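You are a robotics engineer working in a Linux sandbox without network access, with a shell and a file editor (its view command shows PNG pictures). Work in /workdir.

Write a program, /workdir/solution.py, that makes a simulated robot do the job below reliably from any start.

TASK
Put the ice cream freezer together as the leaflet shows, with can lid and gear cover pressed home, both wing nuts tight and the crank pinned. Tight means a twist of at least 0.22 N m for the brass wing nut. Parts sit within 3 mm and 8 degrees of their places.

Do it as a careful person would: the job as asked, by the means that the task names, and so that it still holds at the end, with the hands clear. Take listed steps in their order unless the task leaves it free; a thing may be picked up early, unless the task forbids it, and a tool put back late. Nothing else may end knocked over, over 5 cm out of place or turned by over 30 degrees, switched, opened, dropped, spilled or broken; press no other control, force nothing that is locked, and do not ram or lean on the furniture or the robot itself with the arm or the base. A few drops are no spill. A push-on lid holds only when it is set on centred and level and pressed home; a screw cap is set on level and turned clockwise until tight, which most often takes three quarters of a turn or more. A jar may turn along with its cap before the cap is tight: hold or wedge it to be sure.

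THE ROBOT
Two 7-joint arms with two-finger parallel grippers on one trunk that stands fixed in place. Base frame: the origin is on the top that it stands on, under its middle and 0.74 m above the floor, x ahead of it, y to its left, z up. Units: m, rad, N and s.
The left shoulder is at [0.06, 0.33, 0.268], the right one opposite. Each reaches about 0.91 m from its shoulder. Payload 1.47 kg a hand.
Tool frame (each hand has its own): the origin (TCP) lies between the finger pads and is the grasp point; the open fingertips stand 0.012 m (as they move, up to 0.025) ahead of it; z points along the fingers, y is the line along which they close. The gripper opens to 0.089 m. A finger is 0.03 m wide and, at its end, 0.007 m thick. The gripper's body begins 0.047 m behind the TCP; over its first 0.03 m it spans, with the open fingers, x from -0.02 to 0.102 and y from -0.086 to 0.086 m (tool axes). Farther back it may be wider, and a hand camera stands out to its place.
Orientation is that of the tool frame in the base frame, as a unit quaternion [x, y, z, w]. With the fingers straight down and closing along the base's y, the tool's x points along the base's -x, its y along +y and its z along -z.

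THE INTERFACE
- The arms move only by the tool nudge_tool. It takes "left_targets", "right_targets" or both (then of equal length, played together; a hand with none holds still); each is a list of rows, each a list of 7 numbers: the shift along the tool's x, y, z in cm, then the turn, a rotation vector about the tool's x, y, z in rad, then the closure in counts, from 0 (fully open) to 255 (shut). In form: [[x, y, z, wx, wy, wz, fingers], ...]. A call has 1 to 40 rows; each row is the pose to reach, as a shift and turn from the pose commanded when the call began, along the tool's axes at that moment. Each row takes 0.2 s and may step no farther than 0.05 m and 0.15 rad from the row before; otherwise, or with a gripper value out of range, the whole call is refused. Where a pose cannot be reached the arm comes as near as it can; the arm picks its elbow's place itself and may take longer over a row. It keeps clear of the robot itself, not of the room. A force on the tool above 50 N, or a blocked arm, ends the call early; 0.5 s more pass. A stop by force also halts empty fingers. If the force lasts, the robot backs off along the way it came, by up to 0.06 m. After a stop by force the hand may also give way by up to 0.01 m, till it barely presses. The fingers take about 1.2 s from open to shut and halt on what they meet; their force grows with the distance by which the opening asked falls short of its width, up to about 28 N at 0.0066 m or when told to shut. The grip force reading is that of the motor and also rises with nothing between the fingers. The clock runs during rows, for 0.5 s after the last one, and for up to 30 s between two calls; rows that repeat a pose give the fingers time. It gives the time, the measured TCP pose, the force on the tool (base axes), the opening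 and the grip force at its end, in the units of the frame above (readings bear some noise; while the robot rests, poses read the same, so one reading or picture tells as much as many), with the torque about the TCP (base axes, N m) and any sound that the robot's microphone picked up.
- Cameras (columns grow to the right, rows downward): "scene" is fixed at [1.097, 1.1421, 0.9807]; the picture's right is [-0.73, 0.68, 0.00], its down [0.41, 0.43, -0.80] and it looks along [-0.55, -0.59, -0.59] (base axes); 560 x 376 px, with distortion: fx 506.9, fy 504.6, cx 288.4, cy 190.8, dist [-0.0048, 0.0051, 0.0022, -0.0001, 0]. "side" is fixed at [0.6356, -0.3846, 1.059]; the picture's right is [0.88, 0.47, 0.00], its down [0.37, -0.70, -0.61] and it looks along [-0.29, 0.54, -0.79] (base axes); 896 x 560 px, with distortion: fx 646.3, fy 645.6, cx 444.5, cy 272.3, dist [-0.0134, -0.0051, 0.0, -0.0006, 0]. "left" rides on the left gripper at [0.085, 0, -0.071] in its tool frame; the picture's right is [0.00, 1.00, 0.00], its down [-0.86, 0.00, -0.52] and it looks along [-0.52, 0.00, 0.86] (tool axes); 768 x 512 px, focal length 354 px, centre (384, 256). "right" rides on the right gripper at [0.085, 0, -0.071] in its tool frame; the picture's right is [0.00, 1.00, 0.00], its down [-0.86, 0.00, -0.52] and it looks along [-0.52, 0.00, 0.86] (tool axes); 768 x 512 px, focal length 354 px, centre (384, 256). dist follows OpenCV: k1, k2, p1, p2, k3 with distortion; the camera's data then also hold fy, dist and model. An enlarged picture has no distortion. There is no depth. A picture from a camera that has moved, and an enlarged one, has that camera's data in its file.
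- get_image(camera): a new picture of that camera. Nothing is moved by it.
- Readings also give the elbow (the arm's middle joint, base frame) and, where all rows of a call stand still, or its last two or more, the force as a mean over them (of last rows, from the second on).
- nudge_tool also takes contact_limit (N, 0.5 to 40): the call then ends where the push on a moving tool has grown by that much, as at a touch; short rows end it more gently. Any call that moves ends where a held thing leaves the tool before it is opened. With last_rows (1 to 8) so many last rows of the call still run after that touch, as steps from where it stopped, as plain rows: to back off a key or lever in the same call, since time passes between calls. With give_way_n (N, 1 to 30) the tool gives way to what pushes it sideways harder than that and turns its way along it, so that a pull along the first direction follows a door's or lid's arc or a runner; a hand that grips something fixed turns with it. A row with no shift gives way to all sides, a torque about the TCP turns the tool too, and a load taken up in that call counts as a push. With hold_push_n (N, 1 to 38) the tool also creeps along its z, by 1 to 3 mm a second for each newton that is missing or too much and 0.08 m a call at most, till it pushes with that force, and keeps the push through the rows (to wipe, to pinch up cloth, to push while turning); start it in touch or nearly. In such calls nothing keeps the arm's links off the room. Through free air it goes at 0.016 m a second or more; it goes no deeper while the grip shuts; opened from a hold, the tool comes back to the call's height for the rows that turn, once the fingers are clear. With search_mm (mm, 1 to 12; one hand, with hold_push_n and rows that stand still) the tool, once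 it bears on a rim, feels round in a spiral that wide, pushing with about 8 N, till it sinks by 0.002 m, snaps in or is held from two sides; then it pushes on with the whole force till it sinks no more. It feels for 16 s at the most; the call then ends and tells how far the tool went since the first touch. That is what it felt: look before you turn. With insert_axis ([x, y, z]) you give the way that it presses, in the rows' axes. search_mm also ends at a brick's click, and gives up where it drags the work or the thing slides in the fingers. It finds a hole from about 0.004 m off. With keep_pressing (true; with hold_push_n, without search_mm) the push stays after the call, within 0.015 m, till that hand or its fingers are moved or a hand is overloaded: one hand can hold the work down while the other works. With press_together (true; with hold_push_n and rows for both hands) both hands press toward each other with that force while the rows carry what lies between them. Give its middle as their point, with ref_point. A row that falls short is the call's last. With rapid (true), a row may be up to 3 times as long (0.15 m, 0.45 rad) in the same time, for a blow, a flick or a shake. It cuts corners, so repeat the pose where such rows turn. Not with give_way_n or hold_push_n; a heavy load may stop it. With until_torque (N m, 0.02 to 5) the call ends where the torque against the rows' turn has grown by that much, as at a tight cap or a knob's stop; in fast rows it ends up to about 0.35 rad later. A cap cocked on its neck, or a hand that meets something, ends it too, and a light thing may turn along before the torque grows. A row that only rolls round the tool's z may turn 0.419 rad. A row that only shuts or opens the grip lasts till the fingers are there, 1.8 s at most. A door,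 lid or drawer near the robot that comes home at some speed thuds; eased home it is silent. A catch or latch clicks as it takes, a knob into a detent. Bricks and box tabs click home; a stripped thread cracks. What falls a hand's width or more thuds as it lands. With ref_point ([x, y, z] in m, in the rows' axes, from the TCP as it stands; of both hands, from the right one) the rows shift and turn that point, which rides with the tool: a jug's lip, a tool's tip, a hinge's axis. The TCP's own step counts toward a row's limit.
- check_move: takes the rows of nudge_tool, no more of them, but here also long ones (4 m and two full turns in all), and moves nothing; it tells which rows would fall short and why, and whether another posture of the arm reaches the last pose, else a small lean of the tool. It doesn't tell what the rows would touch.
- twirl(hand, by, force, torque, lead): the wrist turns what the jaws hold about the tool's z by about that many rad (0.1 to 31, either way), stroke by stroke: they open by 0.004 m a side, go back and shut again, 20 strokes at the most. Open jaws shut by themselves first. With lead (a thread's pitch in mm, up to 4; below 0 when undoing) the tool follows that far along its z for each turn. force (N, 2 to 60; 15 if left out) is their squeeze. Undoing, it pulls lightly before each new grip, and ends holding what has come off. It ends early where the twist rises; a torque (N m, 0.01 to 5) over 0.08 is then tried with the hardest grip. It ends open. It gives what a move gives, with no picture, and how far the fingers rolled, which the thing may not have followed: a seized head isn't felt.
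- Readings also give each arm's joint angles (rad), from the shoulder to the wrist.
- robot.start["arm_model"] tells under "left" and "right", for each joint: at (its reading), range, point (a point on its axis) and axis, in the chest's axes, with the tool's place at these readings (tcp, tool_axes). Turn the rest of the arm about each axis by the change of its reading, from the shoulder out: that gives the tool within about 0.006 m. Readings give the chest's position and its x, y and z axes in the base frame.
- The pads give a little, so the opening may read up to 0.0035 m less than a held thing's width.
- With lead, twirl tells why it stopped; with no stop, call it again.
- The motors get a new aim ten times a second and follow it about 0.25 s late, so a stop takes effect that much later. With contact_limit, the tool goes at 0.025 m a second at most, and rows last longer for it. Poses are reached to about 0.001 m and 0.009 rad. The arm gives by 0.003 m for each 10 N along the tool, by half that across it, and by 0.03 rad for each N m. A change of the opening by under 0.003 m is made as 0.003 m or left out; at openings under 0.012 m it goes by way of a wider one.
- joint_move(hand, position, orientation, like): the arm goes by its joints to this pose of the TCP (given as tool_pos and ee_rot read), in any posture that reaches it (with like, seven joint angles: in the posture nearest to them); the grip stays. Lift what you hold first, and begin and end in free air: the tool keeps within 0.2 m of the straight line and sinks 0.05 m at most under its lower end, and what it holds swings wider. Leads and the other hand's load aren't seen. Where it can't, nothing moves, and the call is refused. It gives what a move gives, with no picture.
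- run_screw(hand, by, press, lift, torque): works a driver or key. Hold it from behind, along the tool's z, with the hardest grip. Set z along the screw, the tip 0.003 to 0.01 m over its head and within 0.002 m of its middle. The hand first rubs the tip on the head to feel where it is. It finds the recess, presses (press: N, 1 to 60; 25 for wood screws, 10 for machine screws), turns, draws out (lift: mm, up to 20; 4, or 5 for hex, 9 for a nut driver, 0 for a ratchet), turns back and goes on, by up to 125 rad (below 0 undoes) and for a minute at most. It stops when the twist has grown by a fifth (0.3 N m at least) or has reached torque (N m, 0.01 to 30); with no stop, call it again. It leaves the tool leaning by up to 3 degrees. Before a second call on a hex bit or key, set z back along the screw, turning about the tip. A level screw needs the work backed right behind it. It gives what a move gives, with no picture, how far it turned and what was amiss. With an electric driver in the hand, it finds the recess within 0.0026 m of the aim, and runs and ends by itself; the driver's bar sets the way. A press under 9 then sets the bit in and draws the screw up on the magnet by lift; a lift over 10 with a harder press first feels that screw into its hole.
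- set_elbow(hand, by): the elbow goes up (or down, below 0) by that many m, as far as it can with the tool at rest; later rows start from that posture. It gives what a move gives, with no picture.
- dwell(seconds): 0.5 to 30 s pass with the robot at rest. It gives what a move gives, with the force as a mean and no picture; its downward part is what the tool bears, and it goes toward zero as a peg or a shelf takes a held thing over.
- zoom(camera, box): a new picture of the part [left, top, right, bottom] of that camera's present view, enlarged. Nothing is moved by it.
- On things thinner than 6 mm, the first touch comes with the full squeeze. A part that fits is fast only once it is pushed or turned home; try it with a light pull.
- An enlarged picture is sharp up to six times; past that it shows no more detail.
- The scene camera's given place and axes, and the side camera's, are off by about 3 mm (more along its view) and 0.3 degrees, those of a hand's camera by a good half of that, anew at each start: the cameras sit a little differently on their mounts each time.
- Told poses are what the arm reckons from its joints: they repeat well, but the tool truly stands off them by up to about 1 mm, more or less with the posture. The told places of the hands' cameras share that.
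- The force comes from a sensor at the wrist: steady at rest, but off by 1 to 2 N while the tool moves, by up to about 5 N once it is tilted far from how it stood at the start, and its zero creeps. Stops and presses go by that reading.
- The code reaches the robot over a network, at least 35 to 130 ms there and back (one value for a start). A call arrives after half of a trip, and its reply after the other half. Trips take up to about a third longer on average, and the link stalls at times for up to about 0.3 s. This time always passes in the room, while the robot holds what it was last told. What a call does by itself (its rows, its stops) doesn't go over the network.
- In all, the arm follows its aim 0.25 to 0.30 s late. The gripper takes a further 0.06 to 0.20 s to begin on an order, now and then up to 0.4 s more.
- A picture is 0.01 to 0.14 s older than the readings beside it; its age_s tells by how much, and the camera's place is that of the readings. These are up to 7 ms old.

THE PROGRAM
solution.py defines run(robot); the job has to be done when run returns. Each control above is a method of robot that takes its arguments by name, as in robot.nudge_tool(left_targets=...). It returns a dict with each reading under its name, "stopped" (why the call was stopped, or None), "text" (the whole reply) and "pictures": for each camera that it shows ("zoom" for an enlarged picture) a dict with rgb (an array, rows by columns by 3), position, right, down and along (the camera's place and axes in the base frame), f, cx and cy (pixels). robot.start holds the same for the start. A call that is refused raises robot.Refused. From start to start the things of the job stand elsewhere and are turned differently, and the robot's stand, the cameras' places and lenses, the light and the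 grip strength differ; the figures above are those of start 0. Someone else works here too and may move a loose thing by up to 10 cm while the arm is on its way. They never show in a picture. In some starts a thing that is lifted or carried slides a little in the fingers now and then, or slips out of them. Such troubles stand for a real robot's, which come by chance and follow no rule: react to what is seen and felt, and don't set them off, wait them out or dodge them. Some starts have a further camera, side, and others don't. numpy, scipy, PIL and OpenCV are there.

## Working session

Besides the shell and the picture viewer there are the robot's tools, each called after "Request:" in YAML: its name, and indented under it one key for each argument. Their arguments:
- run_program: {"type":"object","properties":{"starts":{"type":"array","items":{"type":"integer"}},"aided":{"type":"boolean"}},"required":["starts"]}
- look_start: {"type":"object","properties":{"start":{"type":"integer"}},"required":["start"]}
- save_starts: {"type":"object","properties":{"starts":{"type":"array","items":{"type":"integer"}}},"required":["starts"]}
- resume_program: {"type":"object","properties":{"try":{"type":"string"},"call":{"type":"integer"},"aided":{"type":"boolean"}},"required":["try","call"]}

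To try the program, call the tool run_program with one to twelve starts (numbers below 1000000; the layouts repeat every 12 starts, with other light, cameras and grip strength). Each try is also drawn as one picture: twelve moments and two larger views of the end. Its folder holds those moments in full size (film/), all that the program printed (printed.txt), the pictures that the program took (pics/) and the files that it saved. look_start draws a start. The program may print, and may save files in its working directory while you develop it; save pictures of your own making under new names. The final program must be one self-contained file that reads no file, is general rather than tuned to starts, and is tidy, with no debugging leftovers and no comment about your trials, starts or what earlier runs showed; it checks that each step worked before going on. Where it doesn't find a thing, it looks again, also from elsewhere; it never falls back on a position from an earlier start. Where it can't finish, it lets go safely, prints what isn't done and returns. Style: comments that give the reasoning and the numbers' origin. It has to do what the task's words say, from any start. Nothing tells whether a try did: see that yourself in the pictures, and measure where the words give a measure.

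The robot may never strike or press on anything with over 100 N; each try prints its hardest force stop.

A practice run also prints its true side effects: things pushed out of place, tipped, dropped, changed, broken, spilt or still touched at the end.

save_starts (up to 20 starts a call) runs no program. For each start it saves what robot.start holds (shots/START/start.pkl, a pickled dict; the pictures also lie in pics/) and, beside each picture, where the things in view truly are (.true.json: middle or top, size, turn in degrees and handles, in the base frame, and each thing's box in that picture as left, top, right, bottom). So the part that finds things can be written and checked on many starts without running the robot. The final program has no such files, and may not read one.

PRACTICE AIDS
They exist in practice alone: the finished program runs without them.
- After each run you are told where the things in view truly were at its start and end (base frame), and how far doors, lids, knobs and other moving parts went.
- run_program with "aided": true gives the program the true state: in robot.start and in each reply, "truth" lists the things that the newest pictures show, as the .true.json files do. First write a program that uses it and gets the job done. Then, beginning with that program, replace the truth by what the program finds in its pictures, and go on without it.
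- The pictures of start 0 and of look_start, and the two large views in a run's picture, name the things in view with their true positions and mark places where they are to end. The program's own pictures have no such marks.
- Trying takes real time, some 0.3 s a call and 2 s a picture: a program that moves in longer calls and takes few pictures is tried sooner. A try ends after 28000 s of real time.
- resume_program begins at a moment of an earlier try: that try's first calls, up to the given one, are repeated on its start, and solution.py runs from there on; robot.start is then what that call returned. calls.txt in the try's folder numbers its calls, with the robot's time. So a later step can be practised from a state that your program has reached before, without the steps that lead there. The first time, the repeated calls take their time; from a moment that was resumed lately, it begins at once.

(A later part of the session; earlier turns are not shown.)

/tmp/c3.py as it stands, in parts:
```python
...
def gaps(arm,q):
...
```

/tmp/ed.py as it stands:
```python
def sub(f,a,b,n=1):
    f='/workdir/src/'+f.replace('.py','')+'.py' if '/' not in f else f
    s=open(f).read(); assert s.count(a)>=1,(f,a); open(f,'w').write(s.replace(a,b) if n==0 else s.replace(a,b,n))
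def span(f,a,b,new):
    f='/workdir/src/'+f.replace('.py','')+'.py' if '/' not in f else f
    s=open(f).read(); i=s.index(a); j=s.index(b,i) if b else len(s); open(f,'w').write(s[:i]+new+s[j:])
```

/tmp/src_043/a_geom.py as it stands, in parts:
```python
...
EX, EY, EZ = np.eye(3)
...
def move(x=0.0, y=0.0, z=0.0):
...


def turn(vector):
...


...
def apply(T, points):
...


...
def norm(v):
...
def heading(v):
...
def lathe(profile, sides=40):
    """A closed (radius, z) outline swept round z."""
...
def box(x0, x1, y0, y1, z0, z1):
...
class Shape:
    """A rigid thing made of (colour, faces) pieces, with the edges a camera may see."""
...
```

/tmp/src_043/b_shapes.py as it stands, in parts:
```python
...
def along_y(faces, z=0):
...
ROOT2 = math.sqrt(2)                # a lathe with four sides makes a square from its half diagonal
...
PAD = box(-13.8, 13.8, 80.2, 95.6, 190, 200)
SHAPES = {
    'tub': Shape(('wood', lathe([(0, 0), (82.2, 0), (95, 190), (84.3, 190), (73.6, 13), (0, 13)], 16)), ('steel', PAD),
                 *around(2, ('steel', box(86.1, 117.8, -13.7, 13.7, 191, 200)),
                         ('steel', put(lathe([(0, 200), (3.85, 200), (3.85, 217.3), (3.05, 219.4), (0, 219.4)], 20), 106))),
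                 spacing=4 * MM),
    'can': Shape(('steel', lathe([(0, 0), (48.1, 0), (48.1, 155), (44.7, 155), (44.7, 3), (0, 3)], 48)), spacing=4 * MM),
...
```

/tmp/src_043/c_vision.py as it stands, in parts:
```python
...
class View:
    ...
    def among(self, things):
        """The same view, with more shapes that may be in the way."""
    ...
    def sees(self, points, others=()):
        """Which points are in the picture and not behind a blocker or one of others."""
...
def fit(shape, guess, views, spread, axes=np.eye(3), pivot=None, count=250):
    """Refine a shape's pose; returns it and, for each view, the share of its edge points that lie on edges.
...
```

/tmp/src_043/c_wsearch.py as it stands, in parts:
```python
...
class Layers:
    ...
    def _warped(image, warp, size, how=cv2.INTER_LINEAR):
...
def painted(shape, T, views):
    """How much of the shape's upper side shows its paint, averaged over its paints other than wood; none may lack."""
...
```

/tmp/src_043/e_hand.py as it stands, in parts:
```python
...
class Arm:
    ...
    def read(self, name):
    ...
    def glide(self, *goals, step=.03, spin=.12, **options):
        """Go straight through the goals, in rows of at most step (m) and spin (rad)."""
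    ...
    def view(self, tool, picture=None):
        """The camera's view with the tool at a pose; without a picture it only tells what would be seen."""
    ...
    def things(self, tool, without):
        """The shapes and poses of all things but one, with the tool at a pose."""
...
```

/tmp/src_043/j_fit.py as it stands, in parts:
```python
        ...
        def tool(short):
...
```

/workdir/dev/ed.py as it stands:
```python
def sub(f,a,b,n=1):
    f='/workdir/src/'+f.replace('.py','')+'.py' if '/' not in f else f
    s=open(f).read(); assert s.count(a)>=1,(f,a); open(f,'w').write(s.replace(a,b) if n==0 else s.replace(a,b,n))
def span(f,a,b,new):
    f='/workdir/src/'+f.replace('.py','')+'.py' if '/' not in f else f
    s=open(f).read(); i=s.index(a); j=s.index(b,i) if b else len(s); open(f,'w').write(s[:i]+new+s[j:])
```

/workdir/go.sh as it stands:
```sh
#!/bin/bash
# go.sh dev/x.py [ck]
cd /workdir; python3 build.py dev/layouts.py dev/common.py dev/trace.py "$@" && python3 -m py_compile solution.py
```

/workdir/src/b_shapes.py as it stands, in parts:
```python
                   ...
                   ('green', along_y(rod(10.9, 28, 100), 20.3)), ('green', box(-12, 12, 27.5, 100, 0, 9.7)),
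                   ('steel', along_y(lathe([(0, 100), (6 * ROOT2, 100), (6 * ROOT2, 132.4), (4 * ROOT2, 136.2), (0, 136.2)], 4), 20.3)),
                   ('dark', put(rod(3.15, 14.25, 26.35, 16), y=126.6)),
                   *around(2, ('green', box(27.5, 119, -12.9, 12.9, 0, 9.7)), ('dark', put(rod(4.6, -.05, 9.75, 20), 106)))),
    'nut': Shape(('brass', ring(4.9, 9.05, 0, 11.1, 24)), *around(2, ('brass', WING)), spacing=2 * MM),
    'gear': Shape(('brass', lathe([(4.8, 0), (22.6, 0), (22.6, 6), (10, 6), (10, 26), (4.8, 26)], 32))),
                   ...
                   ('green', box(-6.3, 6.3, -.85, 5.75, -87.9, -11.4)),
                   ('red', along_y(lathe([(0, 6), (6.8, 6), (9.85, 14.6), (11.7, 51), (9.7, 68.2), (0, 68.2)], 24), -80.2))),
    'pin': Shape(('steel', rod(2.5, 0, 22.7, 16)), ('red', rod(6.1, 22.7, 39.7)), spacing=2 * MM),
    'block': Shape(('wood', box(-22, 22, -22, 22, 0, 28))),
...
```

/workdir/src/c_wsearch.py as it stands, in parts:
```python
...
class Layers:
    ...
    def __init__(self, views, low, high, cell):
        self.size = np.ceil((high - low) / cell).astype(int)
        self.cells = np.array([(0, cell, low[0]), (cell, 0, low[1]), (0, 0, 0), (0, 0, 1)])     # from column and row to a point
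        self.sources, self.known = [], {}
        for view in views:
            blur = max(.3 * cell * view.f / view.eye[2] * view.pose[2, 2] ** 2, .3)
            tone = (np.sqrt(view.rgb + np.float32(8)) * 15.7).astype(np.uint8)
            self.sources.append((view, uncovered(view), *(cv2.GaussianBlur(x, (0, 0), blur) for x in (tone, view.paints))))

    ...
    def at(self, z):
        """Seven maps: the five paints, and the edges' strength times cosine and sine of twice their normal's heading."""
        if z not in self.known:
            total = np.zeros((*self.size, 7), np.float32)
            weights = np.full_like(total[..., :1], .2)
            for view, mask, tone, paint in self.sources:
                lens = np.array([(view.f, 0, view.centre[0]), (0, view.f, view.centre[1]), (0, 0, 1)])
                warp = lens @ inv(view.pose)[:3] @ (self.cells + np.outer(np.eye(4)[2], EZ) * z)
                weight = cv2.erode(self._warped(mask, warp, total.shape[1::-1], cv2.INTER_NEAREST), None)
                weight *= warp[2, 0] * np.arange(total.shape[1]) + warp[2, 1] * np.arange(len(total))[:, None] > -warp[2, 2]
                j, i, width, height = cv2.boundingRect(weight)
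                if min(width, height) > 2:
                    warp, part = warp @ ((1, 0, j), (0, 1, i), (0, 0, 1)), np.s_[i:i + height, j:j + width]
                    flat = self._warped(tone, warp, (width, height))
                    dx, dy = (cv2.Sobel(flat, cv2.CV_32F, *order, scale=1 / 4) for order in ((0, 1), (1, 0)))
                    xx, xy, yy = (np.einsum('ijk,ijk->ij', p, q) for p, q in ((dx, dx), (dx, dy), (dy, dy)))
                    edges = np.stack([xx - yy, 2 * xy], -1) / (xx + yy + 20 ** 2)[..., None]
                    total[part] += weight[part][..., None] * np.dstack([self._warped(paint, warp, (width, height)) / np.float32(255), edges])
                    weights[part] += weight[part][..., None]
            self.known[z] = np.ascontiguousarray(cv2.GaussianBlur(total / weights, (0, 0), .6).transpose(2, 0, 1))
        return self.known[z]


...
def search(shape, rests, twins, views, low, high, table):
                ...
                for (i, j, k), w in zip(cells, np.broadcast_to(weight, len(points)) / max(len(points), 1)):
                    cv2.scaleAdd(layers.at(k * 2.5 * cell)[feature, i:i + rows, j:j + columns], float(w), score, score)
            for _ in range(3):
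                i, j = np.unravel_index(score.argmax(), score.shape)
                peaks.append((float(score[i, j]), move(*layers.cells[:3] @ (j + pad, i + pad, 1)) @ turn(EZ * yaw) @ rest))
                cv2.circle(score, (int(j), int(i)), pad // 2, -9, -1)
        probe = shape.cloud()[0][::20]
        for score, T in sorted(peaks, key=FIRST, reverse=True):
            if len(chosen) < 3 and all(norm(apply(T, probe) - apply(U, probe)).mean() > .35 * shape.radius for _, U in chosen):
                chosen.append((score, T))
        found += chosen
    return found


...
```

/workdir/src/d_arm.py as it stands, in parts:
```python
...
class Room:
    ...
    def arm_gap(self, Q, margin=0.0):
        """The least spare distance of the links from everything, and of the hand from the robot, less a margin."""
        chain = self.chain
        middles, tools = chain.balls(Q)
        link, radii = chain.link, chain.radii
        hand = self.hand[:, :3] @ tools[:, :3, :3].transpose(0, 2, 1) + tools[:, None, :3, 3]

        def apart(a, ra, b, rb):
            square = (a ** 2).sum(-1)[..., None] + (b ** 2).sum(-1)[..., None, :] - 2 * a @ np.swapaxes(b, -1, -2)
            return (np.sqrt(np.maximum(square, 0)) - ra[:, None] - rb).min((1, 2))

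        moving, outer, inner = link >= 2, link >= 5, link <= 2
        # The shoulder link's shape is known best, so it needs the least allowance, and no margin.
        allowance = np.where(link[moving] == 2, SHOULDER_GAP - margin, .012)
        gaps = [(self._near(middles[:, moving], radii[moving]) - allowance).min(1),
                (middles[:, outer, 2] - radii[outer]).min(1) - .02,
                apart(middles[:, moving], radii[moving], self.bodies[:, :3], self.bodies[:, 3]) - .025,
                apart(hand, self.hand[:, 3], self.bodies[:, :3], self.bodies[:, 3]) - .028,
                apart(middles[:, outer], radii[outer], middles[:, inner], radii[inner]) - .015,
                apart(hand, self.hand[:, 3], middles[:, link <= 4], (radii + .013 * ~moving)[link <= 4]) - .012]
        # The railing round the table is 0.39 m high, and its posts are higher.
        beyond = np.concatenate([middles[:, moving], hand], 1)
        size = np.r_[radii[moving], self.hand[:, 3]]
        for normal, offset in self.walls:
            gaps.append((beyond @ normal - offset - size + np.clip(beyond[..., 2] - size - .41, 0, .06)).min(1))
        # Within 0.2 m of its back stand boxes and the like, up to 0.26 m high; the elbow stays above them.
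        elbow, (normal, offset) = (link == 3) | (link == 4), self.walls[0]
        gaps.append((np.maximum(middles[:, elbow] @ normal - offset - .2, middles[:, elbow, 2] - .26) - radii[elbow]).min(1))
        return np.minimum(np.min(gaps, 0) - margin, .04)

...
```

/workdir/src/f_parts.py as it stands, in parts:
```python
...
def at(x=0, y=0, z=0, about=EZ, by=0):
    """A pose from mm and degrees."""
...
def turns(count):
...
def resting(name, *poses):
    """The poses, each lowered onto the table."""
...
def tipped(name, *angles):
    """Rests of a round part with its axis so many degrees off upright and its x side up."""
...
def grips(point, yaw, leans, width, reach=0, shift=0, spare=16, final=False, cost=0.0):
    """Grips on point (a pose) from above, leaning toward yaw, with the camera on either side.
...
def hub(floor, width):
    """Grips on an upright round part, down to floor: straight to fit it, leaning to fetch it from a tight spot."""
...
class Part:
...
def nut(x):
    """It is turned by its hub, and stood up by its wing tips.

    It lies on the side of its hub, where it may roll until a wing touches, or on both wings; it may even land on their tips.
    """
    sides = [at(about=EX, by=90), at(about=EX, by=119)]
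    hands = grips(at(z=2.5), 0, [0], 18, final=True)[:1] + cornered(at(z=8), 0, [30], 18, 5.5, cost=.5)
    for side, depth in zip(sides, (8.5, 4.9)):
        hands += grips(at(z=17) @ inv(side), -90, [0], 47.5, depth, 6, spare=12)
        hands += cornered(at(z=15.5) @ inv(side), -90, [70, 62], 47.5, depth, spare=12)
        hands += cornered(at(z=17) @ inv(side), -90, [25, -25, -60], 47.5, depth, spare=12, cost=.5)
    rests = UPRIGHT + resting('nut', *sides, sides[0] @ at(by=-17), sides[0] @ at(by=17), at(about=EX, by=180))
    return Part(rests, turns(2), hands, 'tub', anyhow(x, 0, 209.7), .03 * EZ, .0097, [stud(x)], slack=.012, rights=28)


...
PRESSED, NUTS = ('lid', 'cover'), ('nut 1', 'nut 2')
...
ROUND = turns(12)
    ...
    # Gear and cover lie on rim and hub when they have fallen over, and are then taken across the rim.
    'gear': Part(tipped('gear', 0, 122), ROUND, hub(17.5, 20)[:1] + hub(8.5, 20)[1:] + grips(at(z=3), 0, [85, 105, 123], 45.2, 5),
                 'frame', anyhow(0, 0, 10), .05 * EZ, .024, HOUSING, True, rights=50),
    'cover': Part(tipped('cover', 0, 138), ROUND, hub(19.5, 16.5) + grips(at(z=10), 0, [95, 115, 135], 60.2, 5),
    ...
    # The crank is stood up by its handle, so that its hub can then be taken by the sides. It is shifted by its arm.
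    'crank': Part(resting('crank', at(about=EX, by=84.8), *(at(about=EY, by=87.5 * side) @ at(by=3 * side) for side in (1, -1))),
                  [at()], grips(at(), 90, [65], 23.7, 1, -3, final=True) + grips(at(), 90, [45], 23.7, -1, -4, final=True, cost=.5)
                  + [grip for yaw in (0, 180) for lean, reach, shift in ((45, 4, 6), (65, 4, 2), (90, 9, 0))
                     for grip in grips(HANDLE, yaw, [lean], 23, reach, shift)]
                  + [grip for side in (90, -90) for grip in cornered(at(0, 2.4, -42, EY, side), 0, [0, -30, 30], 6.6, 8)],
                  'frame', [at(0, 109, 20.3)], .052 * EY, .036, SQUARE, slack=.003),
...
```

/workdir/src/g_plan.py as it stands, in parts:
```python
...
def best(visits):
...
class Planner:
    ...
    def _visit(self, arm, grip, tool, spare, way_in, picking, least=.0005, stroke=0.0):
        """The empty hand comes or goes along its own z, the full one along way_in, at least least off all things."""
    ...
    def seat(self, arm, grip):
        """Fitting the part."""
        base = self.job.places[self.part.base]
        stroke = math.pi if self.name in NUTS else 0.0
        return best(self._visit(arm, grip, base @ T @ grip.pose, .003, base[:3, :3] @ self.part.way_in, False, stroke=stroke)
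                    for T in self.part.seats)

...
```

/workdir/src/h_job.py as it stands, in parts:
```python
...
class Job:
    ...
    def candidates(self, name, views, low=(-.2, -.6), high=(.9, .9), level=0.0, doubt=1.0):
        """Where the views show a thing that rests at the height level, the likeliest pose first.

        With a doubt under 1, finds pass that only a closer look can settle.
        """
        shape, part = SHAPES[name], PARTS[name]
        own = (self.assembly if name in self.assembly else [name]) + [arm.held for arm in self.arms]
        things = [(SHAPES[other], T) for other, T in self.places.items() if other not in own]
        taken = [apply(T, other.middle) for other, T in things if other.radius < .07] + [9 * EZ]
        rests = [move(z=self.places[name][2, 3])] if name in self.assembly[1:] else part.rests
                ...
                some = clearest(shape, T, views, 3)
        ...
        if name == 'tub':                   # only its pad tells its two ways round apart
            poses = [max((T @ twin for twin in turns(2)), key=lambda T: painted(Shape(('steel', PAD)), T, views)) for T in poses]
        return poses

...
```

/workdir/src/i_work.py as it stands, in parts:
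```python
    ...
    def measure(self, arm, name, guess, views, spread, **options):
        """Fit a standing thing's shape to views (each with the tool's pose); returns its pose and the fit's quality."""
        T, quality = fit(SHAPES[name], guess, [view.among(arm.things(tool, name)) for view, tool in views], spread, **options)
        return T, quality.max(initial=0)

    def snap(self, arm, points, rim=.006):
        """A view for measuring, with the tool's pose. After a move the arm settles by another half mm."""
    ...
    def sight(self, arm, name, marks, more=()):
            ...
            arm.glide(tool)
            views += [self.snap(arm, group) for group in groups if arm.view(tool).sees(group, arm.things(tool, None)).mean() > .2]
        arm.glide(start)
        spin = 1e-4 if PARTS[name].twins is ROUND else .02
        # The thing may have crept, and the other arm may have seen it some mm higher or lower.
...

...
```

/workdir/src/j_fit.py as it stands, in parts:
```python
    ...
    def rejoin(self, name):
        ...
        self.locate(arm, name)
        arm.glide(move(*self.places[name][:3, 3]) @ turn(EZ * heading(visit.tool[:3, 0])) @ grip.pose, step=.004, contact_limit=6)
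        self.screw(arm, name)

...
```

```bash
cd /workdir; cat > /tmp/e4.py <<'EOF'
exec(open('/workdir/dev/ed.py').read())
sub('b_shapes', """                   ('steel', along_y(lathe([(0, 100), (6 * ROOT2, 100), (6 * ROOT2, 132.4), (4 * ROOT2, 136.2), (0, 136.2)], 4), 20.3)),
""", """                   ('steel', along_y(lathe([(0, 100), (6 * ROOT2, 100), (6 * ROOT2, 132.4), (4 * ROOT2, 136.2),
                                            (0, 136.2)], 4), 20.3)),
""")
sub('b_shapes', """box(27.5, 119, -12.9, 12.9, 0, 9.7)), ('dark',""", """box(27.5, 119, -12.9, 12.9, 0, 9.7)),
                           ('dark',""")
sub('b_shapes', """(11.7, 51), (9.7, 68.2), (0, 68.2)], 24), -80.2))),""", """(11.7, 51), (9.7, 68.2),
                                          (0, 68.2)], 24), -80.2))),""")
sub('c_wsearch', """        self.cells = np.array([(0, cell, low[0]), (cell, 0, low[1]), (0, 0, 0), (0, 0, 1)])     # from column and row to a point
""", """        # From a cell's column and row to its point.
        self.cells = np.array([(0, cell, low[0]), (cell, 0, low[1]), (0, 0, 0), (0, 0, 1)])
""")
sub('c_wsearch', """                    total[part] += weight[part][..., None] * np.dstack([self._warped(paint, warp, (width, height)) / np.float32(255), edges])
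""", """                    colours = self._warped(paint, warp, (width, height)) / np.float32(255)
                    total[part] += weight[part][..., None] * np.dstack([colours, edges])
""")
sub('c_wsearch', """            if len(chosen) < 3 and all(norm(apply(T, probe) - apply(U, probe)).mean() > .35 * shape.radius for _, U in chosen):
""", """            if len(chosen) < 3 and all(norm(apply(T - U, probe)).mean() > .35 * shape.radius for _, U in chosen):
""")
sub('d_arm', """        gaps.append((np.maximum(middles[:, elbow] @ normal - offset - .2, middles[:, elbow, 2] - .26) - radii[elbow]).min(1))
""", """        clear = np.maximum(middles[:, elbow] @ normal - offset - .2, middles[:, elbow, 2] - .26)
        gaps.append((clear - radii[elbow]).min(1))
""")
sub('f_parts', """    It lies on the side of its hub, where it may roll until a wing touches, or on both wings; it may even land on their tips.
""", """    It lies on the side of its hub, where it may roll until a wing touches, or on both wings.
    After a fall it may also stand on their tips.
""")
sub('f_parts', """    'gear': Part(tipped('gear', 0, 122), ROUND, hub(17.5, 20)[:1] + hub(8.5, 20)[1:] + grips(""", """    'gear': Part(tipped('gear', 0, 122), ROUND, hub(17.5, 20)[:1] + hub(8.5, 20)[1:]
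                 + grips(""")
sub('f_parts', """    'crank': Part(resting('crank', at(about=EX, by=84.8), *(at(about=EY, by=87.5 * side) @ at(by=3 * side) for side in (1, -1))),
                  [at()], grips(at(), 90, [65], 23.7, 1, -3, final=True) + grips(at(), 90, [45], 23.7, -1, -4, final=True, cost=.5)
""", """    'crank': Part(resting('crank', at(about=EX, by=84.8),
                          *(at(about=EY, by=87.5 * side) @ at(by=3 * side) for side in (1, -1))),
                  [at()], grips(at(), 90, [65], 23.7, 1, -3, final=True)
                  + grips(at(), 90, [45], 23.7, -1, -4, final=True, cost=.5)
""")
sub('g_plan', """        stroke = math.pi if self.name in NUTS else 0.0
        return best(self._visit(arm, grip, base @ T @ grip.pose, .003, base[:3, :3] @ self.part.way_in, False, stroke=stroke)
""", """        way_in, stroke = base[:3, :3] @ self.part.way_in, math.pi if self.name in NUTS else 0.0
        return best(self._visit(arm, grip, base @ T @ grip.pose, .003, way_in, False, stroke=stroke)
""")
sub('h_job', """            poses = [max((T @ twin for twin in turns(2)), key=lambda T: painted(Shape(('steel', PAD)), T, views)) for T in poses]
""", """            pad = Shape(('steel', PAD))
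            poses = [max((T @ twin for twin in turns(2)), key=lambda T: painted(pad, T, views)) for T in poses]
""")
sub('i_work', """        T, quality = fit(SHAPES[name], guess, [view.among(arm.things(tool, name)) for view, tool in views], spread, **options)
""", """        views = [view.among(arm.things(tool, name)) for view, tool in views]
        T, quality = fit(SHAPES[name], guess, views, spread, **options)
""")
sub('i_work', """            views += [self.snap(arm, group) for group in groups if arm.view(tool).sees(group, arm.things(tool, None)).mean() > .2]
""", """            views += [self.snap(arm, group) for group in groups
                      if arm.view(tool).sees(group, arm.things(tool, None)).mean() > .2]
""")
sub('j_fit', """        arm.glide(move(*self.places[name][:3, 3]) @ turn(EZ * heading(visit.tool[:3, 0])) @ grip.pose, step=.004, contact_limit=6)
""", """        tool = move(*self.places[name][:3, 3]) @ turn(EZ * heading(visit.tool[:3, 0])) @ grip.pose
        arm.glide(tool, step=.004, contact_limit=6)
""")
EOF
python3 /tmp/e4.py; awk 'length>124 {print FILENAME": "FNR": "$0}' src/*.py; python3 build.py; python3 dev/lint.py; ./go.sh; (timeout 500 python3 dev/mc.py drop nut_1,nut_2 1 2 3 > /tmp/mc_a.txt) & (timeout 500 python3 dev/mc.py plain all 4 > /tmp/mc_b.txt); wait; cat /tmp/mc_a.txt /tmp/mc_b.txt
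```

```text
undefined {}
unknown attrs {'arm': 1922, 'posture': 2390}
unused names ['_']
unused attrs []
long lines [] lines 2496
1 nut 1 ok rest0 tub140 foot334 l8 r0 11s 
1 nut 2 ok rest2 tub174 foot346 l16 l20 l0 88s 
2 nut 1 ok rest5 tub152 foot409 1.6s 1.6s 1.2s 10s {'PRINT no hand can take the nut 1 to its place as it lies': 1}
2 nut 2 ok rest0 tub120 foot381 l8 l0 10s 
3 nut 1 ok rest0 tub248 foot505 r0 5s 
3 nut 2 ok rest0 tub177 foot423 r0 4s {'PRINT FAKE: row not reached right [ 0.961  0.916  0.27   0.452 -0.218  1.785 -0.594]': 1}
4 can ok  r1 20s 
4 dasher ok  l2 6s 
4 lid ok  l0 5s 
4 frame ok  l6 8s 
4 nut 1 ok  l19 r0 14s 
4 nut 2 ok  l3 l0 11s 
4 gear ok  l0 15s 
4 cover ok  l0 6s 
4 crank ok  l13 l1 11s 
4 pin ok  l1 11s 
```

```bash
cd /workdir; ./go.sh; rm -rf /tmp/src_045; cp -r src /tmp/src_045; df -h /workdir | tail -1
```

```text
/dev/vda        252G   18G   64G  22% /
```

Request:
run_program:
  starts: [88,89,90,91,92,93,94,95,96,97]

```text
start 88: the program ran to its end; ended at 1268 s after 730 calls; force stops 0; side effects: none; picture: runs/045_start88/film.png
truly, at the start (base frame, m): ice cream tub middle [0.25, 0.247, 0.11], turned 87.0 degrees; cream can middle [0.052, 0.118, 0.078], turned 180.0 degrees; ice cream dasher middle [0.358, 0.017, 0.032], turned -92.0 degrees; gear frame middle [0.265, 0.463, 0.016], turned 90.0 degrees; bevel gear middle [0.085, 0.567, 0.013], turned -111.0 degrees; freezer crank middle [0.33, 0.496, 0.013], turned 81.0 degrees; crank pin middle [0.265, 0.645, 0.02], turned -178.0 degrees; cream can lid middle [0.24, -0.113, 0.014], turned -13.0 degrees; brass wing nut middle [0.426, 0.227, 0.009], turned 82.0 degrees; brass wing nut middle [0.463, 0.36, 0.009], turned -44.0 degrees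; gear cover middle [0.46, 0.479, 0.018], turned 141.0 degrees; leaflet middle [-0.08, 0.623, 0.133], turned 84.0 degrees
truly, at the end (base frame, m): ice cream tub middle [0.267, 0.214, 0.11], turned 98.0 degrees; cream can middle [0.268, 0.212, 0.102], turned 157.0 degrees; ice cream dasher middle [0.268, 0.212, 0.131], turned 53.0 degrees; gear frame middle [0.26, 0.265, 0.216], turned 98.0 degrees; bevel gear middle [0.268, 0.212, 0.223], turned 136.0 degrees; freezer crank middle [0.249, 0.349, 0.18], turned 98.0 degrees; crank pin middle [0.251, 0.338, 0.225], turned 130.0 degrees; cream can lid middle [0.268, 0.212, 0.184], turned 31.0 degrees; brass wing nut middle [0.162, 0.198, 0.222], turned -100.0 degrees; brass wing nut middle [0.372, 0.227, 0.222], turned -126.0 degrees; gear cover middle [0.267, 0.212, 0.244], turned 88.0 degrees; pin block middle [0.382, 0.57, 0.014], turned 90.0 degrees
the freezer is put together

start 89: the program ran to its end; ended at 1271 s after 742 calls; force stops 0; side effects: none; picture: runs/045_start89/film.png
truly, at the start (base frame, m): ice cream tub middle [0.269, 0.263, 0.11], turned 88.0 degrees; cream can middle [0.16, 0.041, 0.078], turned 87.0 degrees; ice cream dasher middle [0.343, -0.035, 0.032], turned -95.0 degrees; gear frame middle [0.262, 0.461, 0.016], turned 90.0 degrees; bevel gear middle [0.107, 0.63, 0.013], turned 72.0 degrees; freezer crank middle [0.343, 0.492, 0.013], turned 99.0 degrees; crank pin middle [0.167, 0.585, 0.02], turned 32.0 degrees; cream can lid middle [0.15, -0.105, 0.014], turned -108.0 degrees; brass wing nut middle [0.442, 0.353, 0.009], turned -74.0 degrees; brass wing nut middle [0.355, 0.651, 0.009], turned 135.0 degrees; gear cover middle [0.235, 0.611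, 0.018], turned 106.0 degrees; leaflet middle [-0.088, 0.607, 0.133], turned 86.0 degrees
truly, at the end (base frame, m): ice cream tub middle [0.283, 0.23, 0.11], turned 98.0 degrees; cream can middle [0.284, 0.228, 0.102], turned 125.0 degrees; ice cream dasher middle [0.284, 0.228, 0.131], turned 53.0 degrees; gear frame middle [0.276, 0.28, 0.216], turned 98.0 degrees; bevel gear middle [0.283, 0.228, 0.223], turned -40.0 degrees; freezer crank middle [0.265, 0.364, 0.18], turned 97.0 degrees; crank pin middle [0.266, 0.353, 0.225], turned 11.0 degrees; cream can lid middle [0.284, 0.228, 0.184], turned -69.0 degrees; brass wing nut middle [0.388, 0.243, 0.222], turned 170.0 degrees; brass wing nut middle [0.178, 0.213, 0.222], turned 25.0 degrees; gear cover middle [0.283, 0.228, 0.244], turned 22.0 degrees; pin block middle [0.382, 0.57, 0.014], turned 90.0 degrees
the nut 2 has slipped in the fingers; trying again
the nut 2 is not where it was; trying again
the freezer is put together

start 90: the program ran to its end; ended at 1467 s after 816 calls; force stops 0; side effects: none; picture: runs/045_start90/film.png
truly, at the start (base frame, m): ice cream tub middle [0.388, 0.039, 0.11], turned 40.0 degrees; cream can middle [0.134, 0.143, 0.078], turned 47.0 degrees; ice cream dasher middle [0.282, -0.201, 0.032], turned -130.0 degrees; gear frame middle [0.485, 0.259, 0.016], turned 40.0 degrees; bevel gear middle [0.701, 0.127, 0.013], turned 118.0 degrees; freezer crank middle [0.587, 0.242, 0.013], turned 64.0 degrees; crank pin middle [0.672, 0.308, 0.02], turned -136.0 degrees; cream can lid middle [0.133, -0.072, 0.014], turned -104.0 degrees; brass wing nut middle [0.483, -0.105, 0.009], turned -97.0 degrees; brass wing nut middle [0.422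, -0.185, 0.009], turned -52.0 degrees; gear cover middle [0.629, 0.382, 0.018], turned 4.0 degrees; leaflet middle [0.322, 0.54, 0.133], turned 45.0 degrees
truly, at the end (base frame, m): ice cream tub middle [0.387, 0.039, 0.11], turned 41.0 degrees; cream can middle [0.387, 0.037, 0.102], turned 28.0 degrees; ice cream dasher middle [0.387, 0.037, 0.131], turned 176.0 degrees; gear frame middle [0.427, 0.072, 0.216], turned 41.0 degrees; bevel gear middle [0.387, 0.038, 0.223], turned 99.0 degrees; freezer crank middle [0.491, 0.128, 0.18], turned 41.0 degrees; crank pin middle [0.483, 0.121, 0.225], turned 174.0 degrees; cream can lid middle [0.387, 0.037, 0.184], turned -87.0 degrees; brass wing nut middle [0.317, 0.118, 0.222], turned -93.0 degrees; brass wing nut middle [0.455, -0.043, 0.222], turned -125.0 degrees; gear cover middle [0.387, 0.038, 0.244], turned -45.0 degrees; leaflet middle [0.322, 0.54, 0.133], turned 45.0 degrees
the lid lies otherwise than was thought; trying again
the lid lies otherwise than was thought; trying again
the freezer is put together

start 91: the program ran to its end; ended at 1233 s after 710 calls; force stops 0; side effects: none; picture: runs/045_start91/film.png
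truly, at the start (base frame, m): ice cream tub middle [0.27, 0.251, 0.11], turned 90.0 degrees; cream can middle [0.165, 0.066, 0.078], turned 6.0 degrees; ice cream dasher middle [0.377, 0.034, 0.032], turned -77.0 degrees; gear frame middle [0.266, 0.451, 0.016], turned 91.0 degrees; bevel gear middle [0.175, 0.64, 0.013], turned 49.0 degrees; freezer crank middle [0.401, 0.502, 0.013], turned 87.0 degrees; crank pin middle [0.473, 0.339, 0.02], turned -175.0 degrees; cream can lid middle [0.234, -0.084, 0.014], turned 75.0 degrees; brass wing nut middle [0.447, 0.209, 0.009], turned 6.0 degrees; brass wing nut middle [0.427, 0.262, 0.009], turned 28.0 degrees; gear cover middle [0.295, 0.648, 0.018], turned 112.0 degrees; pin block middle [0.382, 0.57, 0.014], turned 90.0 degrees
truly, at the end (base frame, m): ice cream tub middle [0.272, 0.224, 0.11], turned 101.0 degrees; cream can middle [0.273, 0.222, 0.102], turned -13.0 degrees; ice cream dasher middle [0.273, 0.223, 0.131], turned -125.0 degrees; gear frame middle [0.263, 0.275, 0.216], turned 101.0 degrees; bevel gear middle [0.273, 0.222, 0.223], turned -31.0 degrees; freezer crank middle [0.248, 0.359, 0.18], turned 101.0 degrees; crank pin middle [0.25, 0.347, 0.225], turned -164.0 degrees; cream can lid middle [0.273, 0.222, 0.184], turned 116.0 degrees; brass wing nut middle [0.377, 0.243, 0.222], turned -119.0 degrees; brass wing nut middle [0.169, 0.203, 0.222], turned -96.0 degrees; gear cover middle [0.273, 0.223, 0.244], turned 33.0 degrees; leaflet middle [-0.011, 0.695, 0.133], turned 83.0 degrees; pin block middle [0.382, 0.57, 0.014], turned 90.0 degrees
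the freezer is put together

start 92: the program ran to its end; ended at 1969 s after 1219 calls; force stops 0; side effects: none; picture: runs/045_start92/film.png
truly, at the start (base frame, m): ice cream tub middle [0.257, 0.237, 0.11], turned 87.0 degrees; cream can middle [0.204, 0.06, 0.078], turned -13.0 degrees; ice cream dasher middle [0.388, 0.01, 0.032], turned -74.0 degrees; gear frame middle [0.223, 0.467, 0.016], turned 88.0 degrees; bevel gear middle [0.273, 0.622, 0.013], turned -25.0 degrees; freezer crank middle [0.305, 0.49, 0.013], turned 79.0 degrees; crank pin middle [0.419, 0.265, 0.02], turned 90.0 degrees; cream can lid middle [0.108, -0.117, 0.014], turned -68.0 degrees; brass wing nut middle [0.419, 0.443, 0.009], turned 133.0 degrees; brass wing nut middle [0.462, 0.152, 0.009], turned 164.0 degrees; gear cover middle [0.179, 0.683, 0.018], turned -9.0 degrees; leaflet middle [-0.069, 0.62, 0.133], turned 103.0 degrees
truly, at the end (base frame, m): ice cream tub middle [0.266, 0.212, 0.11], turned 98.0 degrees; cream can middle [0.267, 0.211, 0.102], turned -35.0 degrees; ice cream dasher middle [0.266, 0.21, 0.131], turned -127.0 degrees; gear frame middle [0.259, 0.264, 0.216], turned 98.0 degrees; bevel gear middle [0.267, 0.211, 0.223], turned -121.0 degrees; freezer crank middle [0.247, 0.347, 0.18], turned 98.0 degrees; crank pin middle [0.249, 0.336, 0.225], turned 97.0 degrees; cream can lid middle [0.267, 0.211, 0.184], turned -24.0 degrees; brass wing nut middle [0.371, 0.225, 0.222], turned 169.0 degrees; brass wing nut middle [0.161, 0.197, 0.222], turned 82.0 degrees; gear cover middle [0.266, 0.211, 0.244], turned -121.0 degrees; pin block middle [0.382, 0.57, 0.014], turned 90.0 degrees
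the tub is not where it was; trying again
the tub is not where it was; trying again
the tub is not where it was; trying again
the tub is not where it was; trying again
the tub is not where it was; trying again
the frame has swung in the fingers; trying again
the tub is not where it was; trying again
the tub is not where it was; trying again
the tub is not where it was; trying again
the crank is not where it was; trying again
the crank is not where it was; trying again
the freezer is put together

start 93: the program ran to its end; ended at 1415 s after 805 calls; force stops 0; side effects: none; picture: runs/045_start93/film.png
truly, at the start (base frame, m): ice cream tub middle [0.467, 0.173, 0.11], turned 48.0 degrees; cream can middle [0.238, 0.233, 0.078], turned 130.0 degrees; ice cream dasher middle [0.339, -0.077, 0.032], turned -132.0 degrees; gear frame middle [0.585, 0.352, 0.016], turned 45.0 degrees; bevel gear middle [0.76, 0.518, 0.013], turned 117.0 degrees; freezer crank middle [0.688, 0.286, 0.013], turned 49.0 degrees; crank pin middle [0.67, 0.446, 0.02], turned 57.0 degrees; cream can lid middle [0.219, 0.045, 0.014], turned 127.0 degrees; brass wing nut middle [0.529, 0.006, 0.009], turned -175.0 degrees; brass wing nut middle [0.473, -0.067, 0.009], turned 118.0 degrees; gear cover middle [0.634, 0.589, 0.018], turned 0.0 degrees; leaflet middle [0.363, 0.657, 0.133], turned 45.0 degrees; pin block middle [0.744, 0.345, 0.014], turned 45.0 degrees
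truly, at the end (base frame, m): ice cream tub middle [0.467, 0.173, 0.11], turned 48.0 degrees; cream can middle [0.467, 0.173, 0.102], turned 117.0 degrees; ice cream dasher middle [0.467, 0.173, 0.131], turned -87.0 degrees; gear frame middle [0.503, 0.211, 0.216], turned 48.0 degrees; bevel gear middle [0.467, 0.172, 0.223], turned 100.0 degrees; freezer crank middle [0.559, 0.274, 0.18], turned 48.0 degrees; crank pin middle [0.552, 0.266, 0.225], turned 44.0 degrees; cream can lid middle [0.467, 0.173, 0.184], turned 115.0 degrees; brass wing nut middle [0.388, 0.243, 0.222], turned -88.0 degrees; brass wing nut middle [0.545, 0.101, 0.222], turned -169.0 degrees; gear cover middle [0.467, 0.172, 0.244], turned -40.0 degrees; leaflet middle [0.363, 0.657, 0.133], turned 45.0 degrees
the can is not where it was; trying again
the crank is not where it was; trying again
the freezer is put together

start 94: the program ran to its end; ended at 1271 s after 758 calls; force stops 0; side effects: none; picture: runs/045_start94/film.png
truly, at the start (base frame, m): ice cream tub middle [0.27, 0.251, 0.11], turned 90.0 degrees; cream can middle [0.153, 0.036, 0.078], turned 16.0 degrees; ice cream dasher middle [0.341, 0.009, 0.032], turned -109.0 degrees; gear frame middle [0.265, 0.463, 0.016], turned 90.0 degrees; bevel gear middle [0.204, 0.619, 0.013], turned -176.0 degrees; freezer crank middle [0.337, 0.496, 0.013], turned 95.0 degrees; crank pin middle [0.335, 0.642, 0.02], turned 142.0 degrees; cream can lid middle [0.19, -0.153, 0.014], turned -92.0 degrees; brass wing nut middle [0.429, 0.464, 0.009], turned 95.0 degrees; brass wing nut middle [0.435, 0.297, 0.009], turned 26.0 degrees; gear cover middle [0.076, 0.532, 0.018], turned 148.0 degrees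; leaflet middle [-0.1, 0.588, 0.133], turned 86.0 degrees
truly, at the end (base frame, m): ice cream tub middle [0.288, 0.219, 0.11], turned 90.0 degrees; cream can middle [0.289, 0.218, 0.102], turned 44.0 degrees; ice cream dasher middle [0.289, 0.218, 0.131], turned 44.0 degrees; gear frame middle [0.289, 0.271, 0.216], turned 90.0 degrees; bevel gear middle [0.288, 0.217, 0.223], turned 123.0 degrees; freezer crank middle [0.289, 0.355, 0.18], turned 90.0 degrees; crank pin middle [0.289, 0.344, 0.225], turned 111.0 degrees; cream can lid middle [0.289, 0.218, 0.184], turned -123.0 degrees; brass wing nut middle [0.182, 0.219, 0.222], turned -132.0 degrees; brass wing nut middle [0.394, 0.217, 0.222], turned 15.0 degrees; gear cover middle [0.288, 0.218, 0.244], turned 117.0 degrees; pin block middle [0.382, 0.57, 0.014], turned 90.0 degrees
the freezer is put together

start 95: the program ran to its end; ended at 669 s after 381 calls; force stops 0; side effects: ic nut0 on the floor; picture: runs/045_start95/film.png
truly, at the start (base frame, m): ice cream tub middle [0.263, 0.248, 0.11], turned 86.0 degrees; cream can middle [0.267, 0.063, 0.078], turned 92.0 degrees; ice cream dasher middle [0.449, 0.109, 0.032], turned -86.0 degrees; gear frame middle [0.265, 0.463, 0.016], turned 90.0 degrees; bevel gear middle [0.131, 0.592, 0.013], turned -73.0 degrees; freezer crank middle [0.392, 0.475, 0.013], turned 79.0 degrees; crank pin middle [0.354, 0.674, 0.02], turned 173.0 degrees; cream can lid middle [0.289, -0.128, 0.014], turned -85.0 degrees; brass wing nut middle [0.068, 0.148, 0.009], turned 140.0 degrees; brass wing nut middle [0.457, 0.379, 0.009], turned -41.0 degrees; gear cover middle [0.282, 0.705, 0.018], turned 84.0 degrees; leaflet middle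 [-0.075, 0.661, 0.133], turned 91.0 degrees
truly, at the end (base frame, m): ice cream tub middle [0.294, 0.233, 0.11], turned 97.0 degrees; cream can middle [0.295, 0.232, 0.102], turned 98.0 degrees; ice cream dasher middle [0.295, 0.231, 0.131], turned 50.0 degrees; gear frame middle [0.288, 0.285, 0.216], turned 97.0 degrees; bevel gear middle [0.131, 0.592, 0.013], turned -73.0 degrees; freezer crank middle [0.392, 0.475, 0.013], turned 79.0 degrees; crank pin middle [0.354, 0.674, 0.02], turned 173.0 degrees; cream can lid middle [0.295, 0.232, 0.184], turned -58.0 degrees; brass wing nut middle [0.13, 0.051, -0.728], turned 70.0 degrees; brass wing nut middle [0.457, 0.379, 0.009], turned -41.0 degrees; gear cover middle [0.282, 0.705, 0.018], turned 84.0 degrees; pin block middle [0.382, 0.57, 0.014], turned 90.0 degrees
the dasher is not where it was; trying again
the nut 1 is not where it was; trying again
the nut 1 is not where it was; trying again
the nut 1 is not to be seen; trying again
the nut 1 is not to be seen; trying again
the nut 1 is not to be seen; trying again
the nut 1 cannot be fitted; not fitted: nut 1, nut 2, gear, cover, crank, pin

start 96: the program ran to its end; ended at 1316 s after 766 calls; force stops 0; side effects: none; picture: runs/045_start96/film.png
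truly, at the start (base frame, m): ice cream tub middle [0.242, 0.261, 0.11], turned 90.0 degrees; cream can middle [0.042, 0.171, 0.078], turned 103.0 degrees; ice cream dasher middle [0.411, 0.138, 0.032], turned -89.0 degrees; gear frame middle [0.265, 0.463, 0.016], turned 90.0 degrees; bevel gear middle [0.39, 0.649, 0.013], turned -170.0 degrees; freezer crank middle [0.381, 0.489, 0.013], turned 78.0 degrees; crank pin middle [0.186, 0.603, 0.02], turned 10.0 degrees; cream can lid middle [0.333, -0.172, 0.014], turned 166.0 degrees; brass wing nut middle [0.321, 0.106, 0.009], turned -39.0 degrees; brass wing nut middle [0.48, 0.41, 0.009], turned -79.0 degrees; gear cover middle [0.186, 0.696, 0.018], turned 83.0 degrees; pin block middle [0.382, 0.57, 0.014], turned 90.0 degrees
truly, at the end (base frame, m): ice cream tub middle [0.279, 0.257, 0.11], turned 110.0 degrees; cream can middle [0.281, 0.255, 0.102], turned -176.0 degrees; ice cream dasher middle [0.281, 0.255, 0.131], turned 65.0 degrees; gear frame middle [0.262, 0.306, 0.216], turned 110.0 degrees; bevel gear middle [0.28, 0.256, 0.223], turned 121.0 degrees; freezer crank middle [0.232, 0.385, 0.18], turned 110.0 degrees; crank pin middle [0.236, 0.374, 0.225], turned 0.0 degrees; cream can lid middle [0.281, 0.255, 0.184], turned -77.0 degrees; brass wing nut middle [0.379, 0.293, 0.222], turned -116.0 degrees; brass wing nut middle [0.18, 0.219, 0.222], turned -112.0 degrees; gear cover middle [0.28, 0.256, 0.244], turned -15.0 degrees; pin block middle [0.382, 0.57, 0.014], turned 90.0 degrees
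the nut 1 is not where it was; trying again
the nut 2 is not where it was; trying again
the freezer is put together

start 97: the program ran to its end; ended at 1372 s after 773 calls; force stops 0; side effects: none; picture: runs/045_start97/film.png
truly, at the start (base frame, m): ice cream tub middle [0.251, 0.315, 0.11], turned 90.0 degrees; cream can middle [0.201, 0.135, 0.078], turned 95.0 degrees; ice cream dasher middle [0.348, 0.043, 0.032], turned -110.0 degrees; gear frame middle [0.215, 0.513, 0.016], turned 90.0 degrees; bevel gear middle [0.09, 0.683, 0.013], turned 26.0 degrees; freezer crank middle [0.383, 0.546, 0.013], turned 100.0 degrees; crank pin middle [0.175, 0.675, 0.02], turned -75.0 degrees; cream can lid middle [0.038, 0.156, 0.014], turned 78.0 degrees; brass wing nut middle [0.411, 0.23, 0.009], turned -115.0 degrees; brass wing nut middle [0.414, 0.444, 0.009], turned -165.0 degrees; gear cover middle [0.401, 0.724, 0.018], turned 91.0 degrees; leaflet middle [-0.121, 0.594, 0.133], turned 86.0 degrees
truly, at the end (base frame, m): ice cream tub middle [0.279, 0.29, 0.11], turned 111.0 degrees; cream can middle [0.28, 0.289, 0.102], turned 57.0 degrees; ice cream dasher middle [0.279, 0.288, 0.131], turned 67.0 degrees; gear frame middle [0.26, 0.337, 0.216], turned 111.0 degrees; bevel gear middle [0.279, 0.288, 0.223], turned -73.0 degrees; freezer crank middle [0.23, 0.417, 0.18], turned 110.0 degrees; crank pin middle [0.235, 0.406, 0.225], turned -146.0 degrees; cream can lid middle [0.28, 0.289, 0.184], turned 105.0 degrees; brass wing nut middle [0.378, 0.326, 0.222], turned 7.0 degrees; brass wing nut middle [0.18, 0.251, 0.222], turned -84.0 degrees; gear cover middle [0.279, 0.288, 0.244], turned 24.0 degrees; pin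 block middle [0.332, 0.62, 0.014], turned 90.0 degrees
the nut 2 has slipped in the fingers; trying again
the nut 2 is not where it was; trying again
the freezer is put together
```

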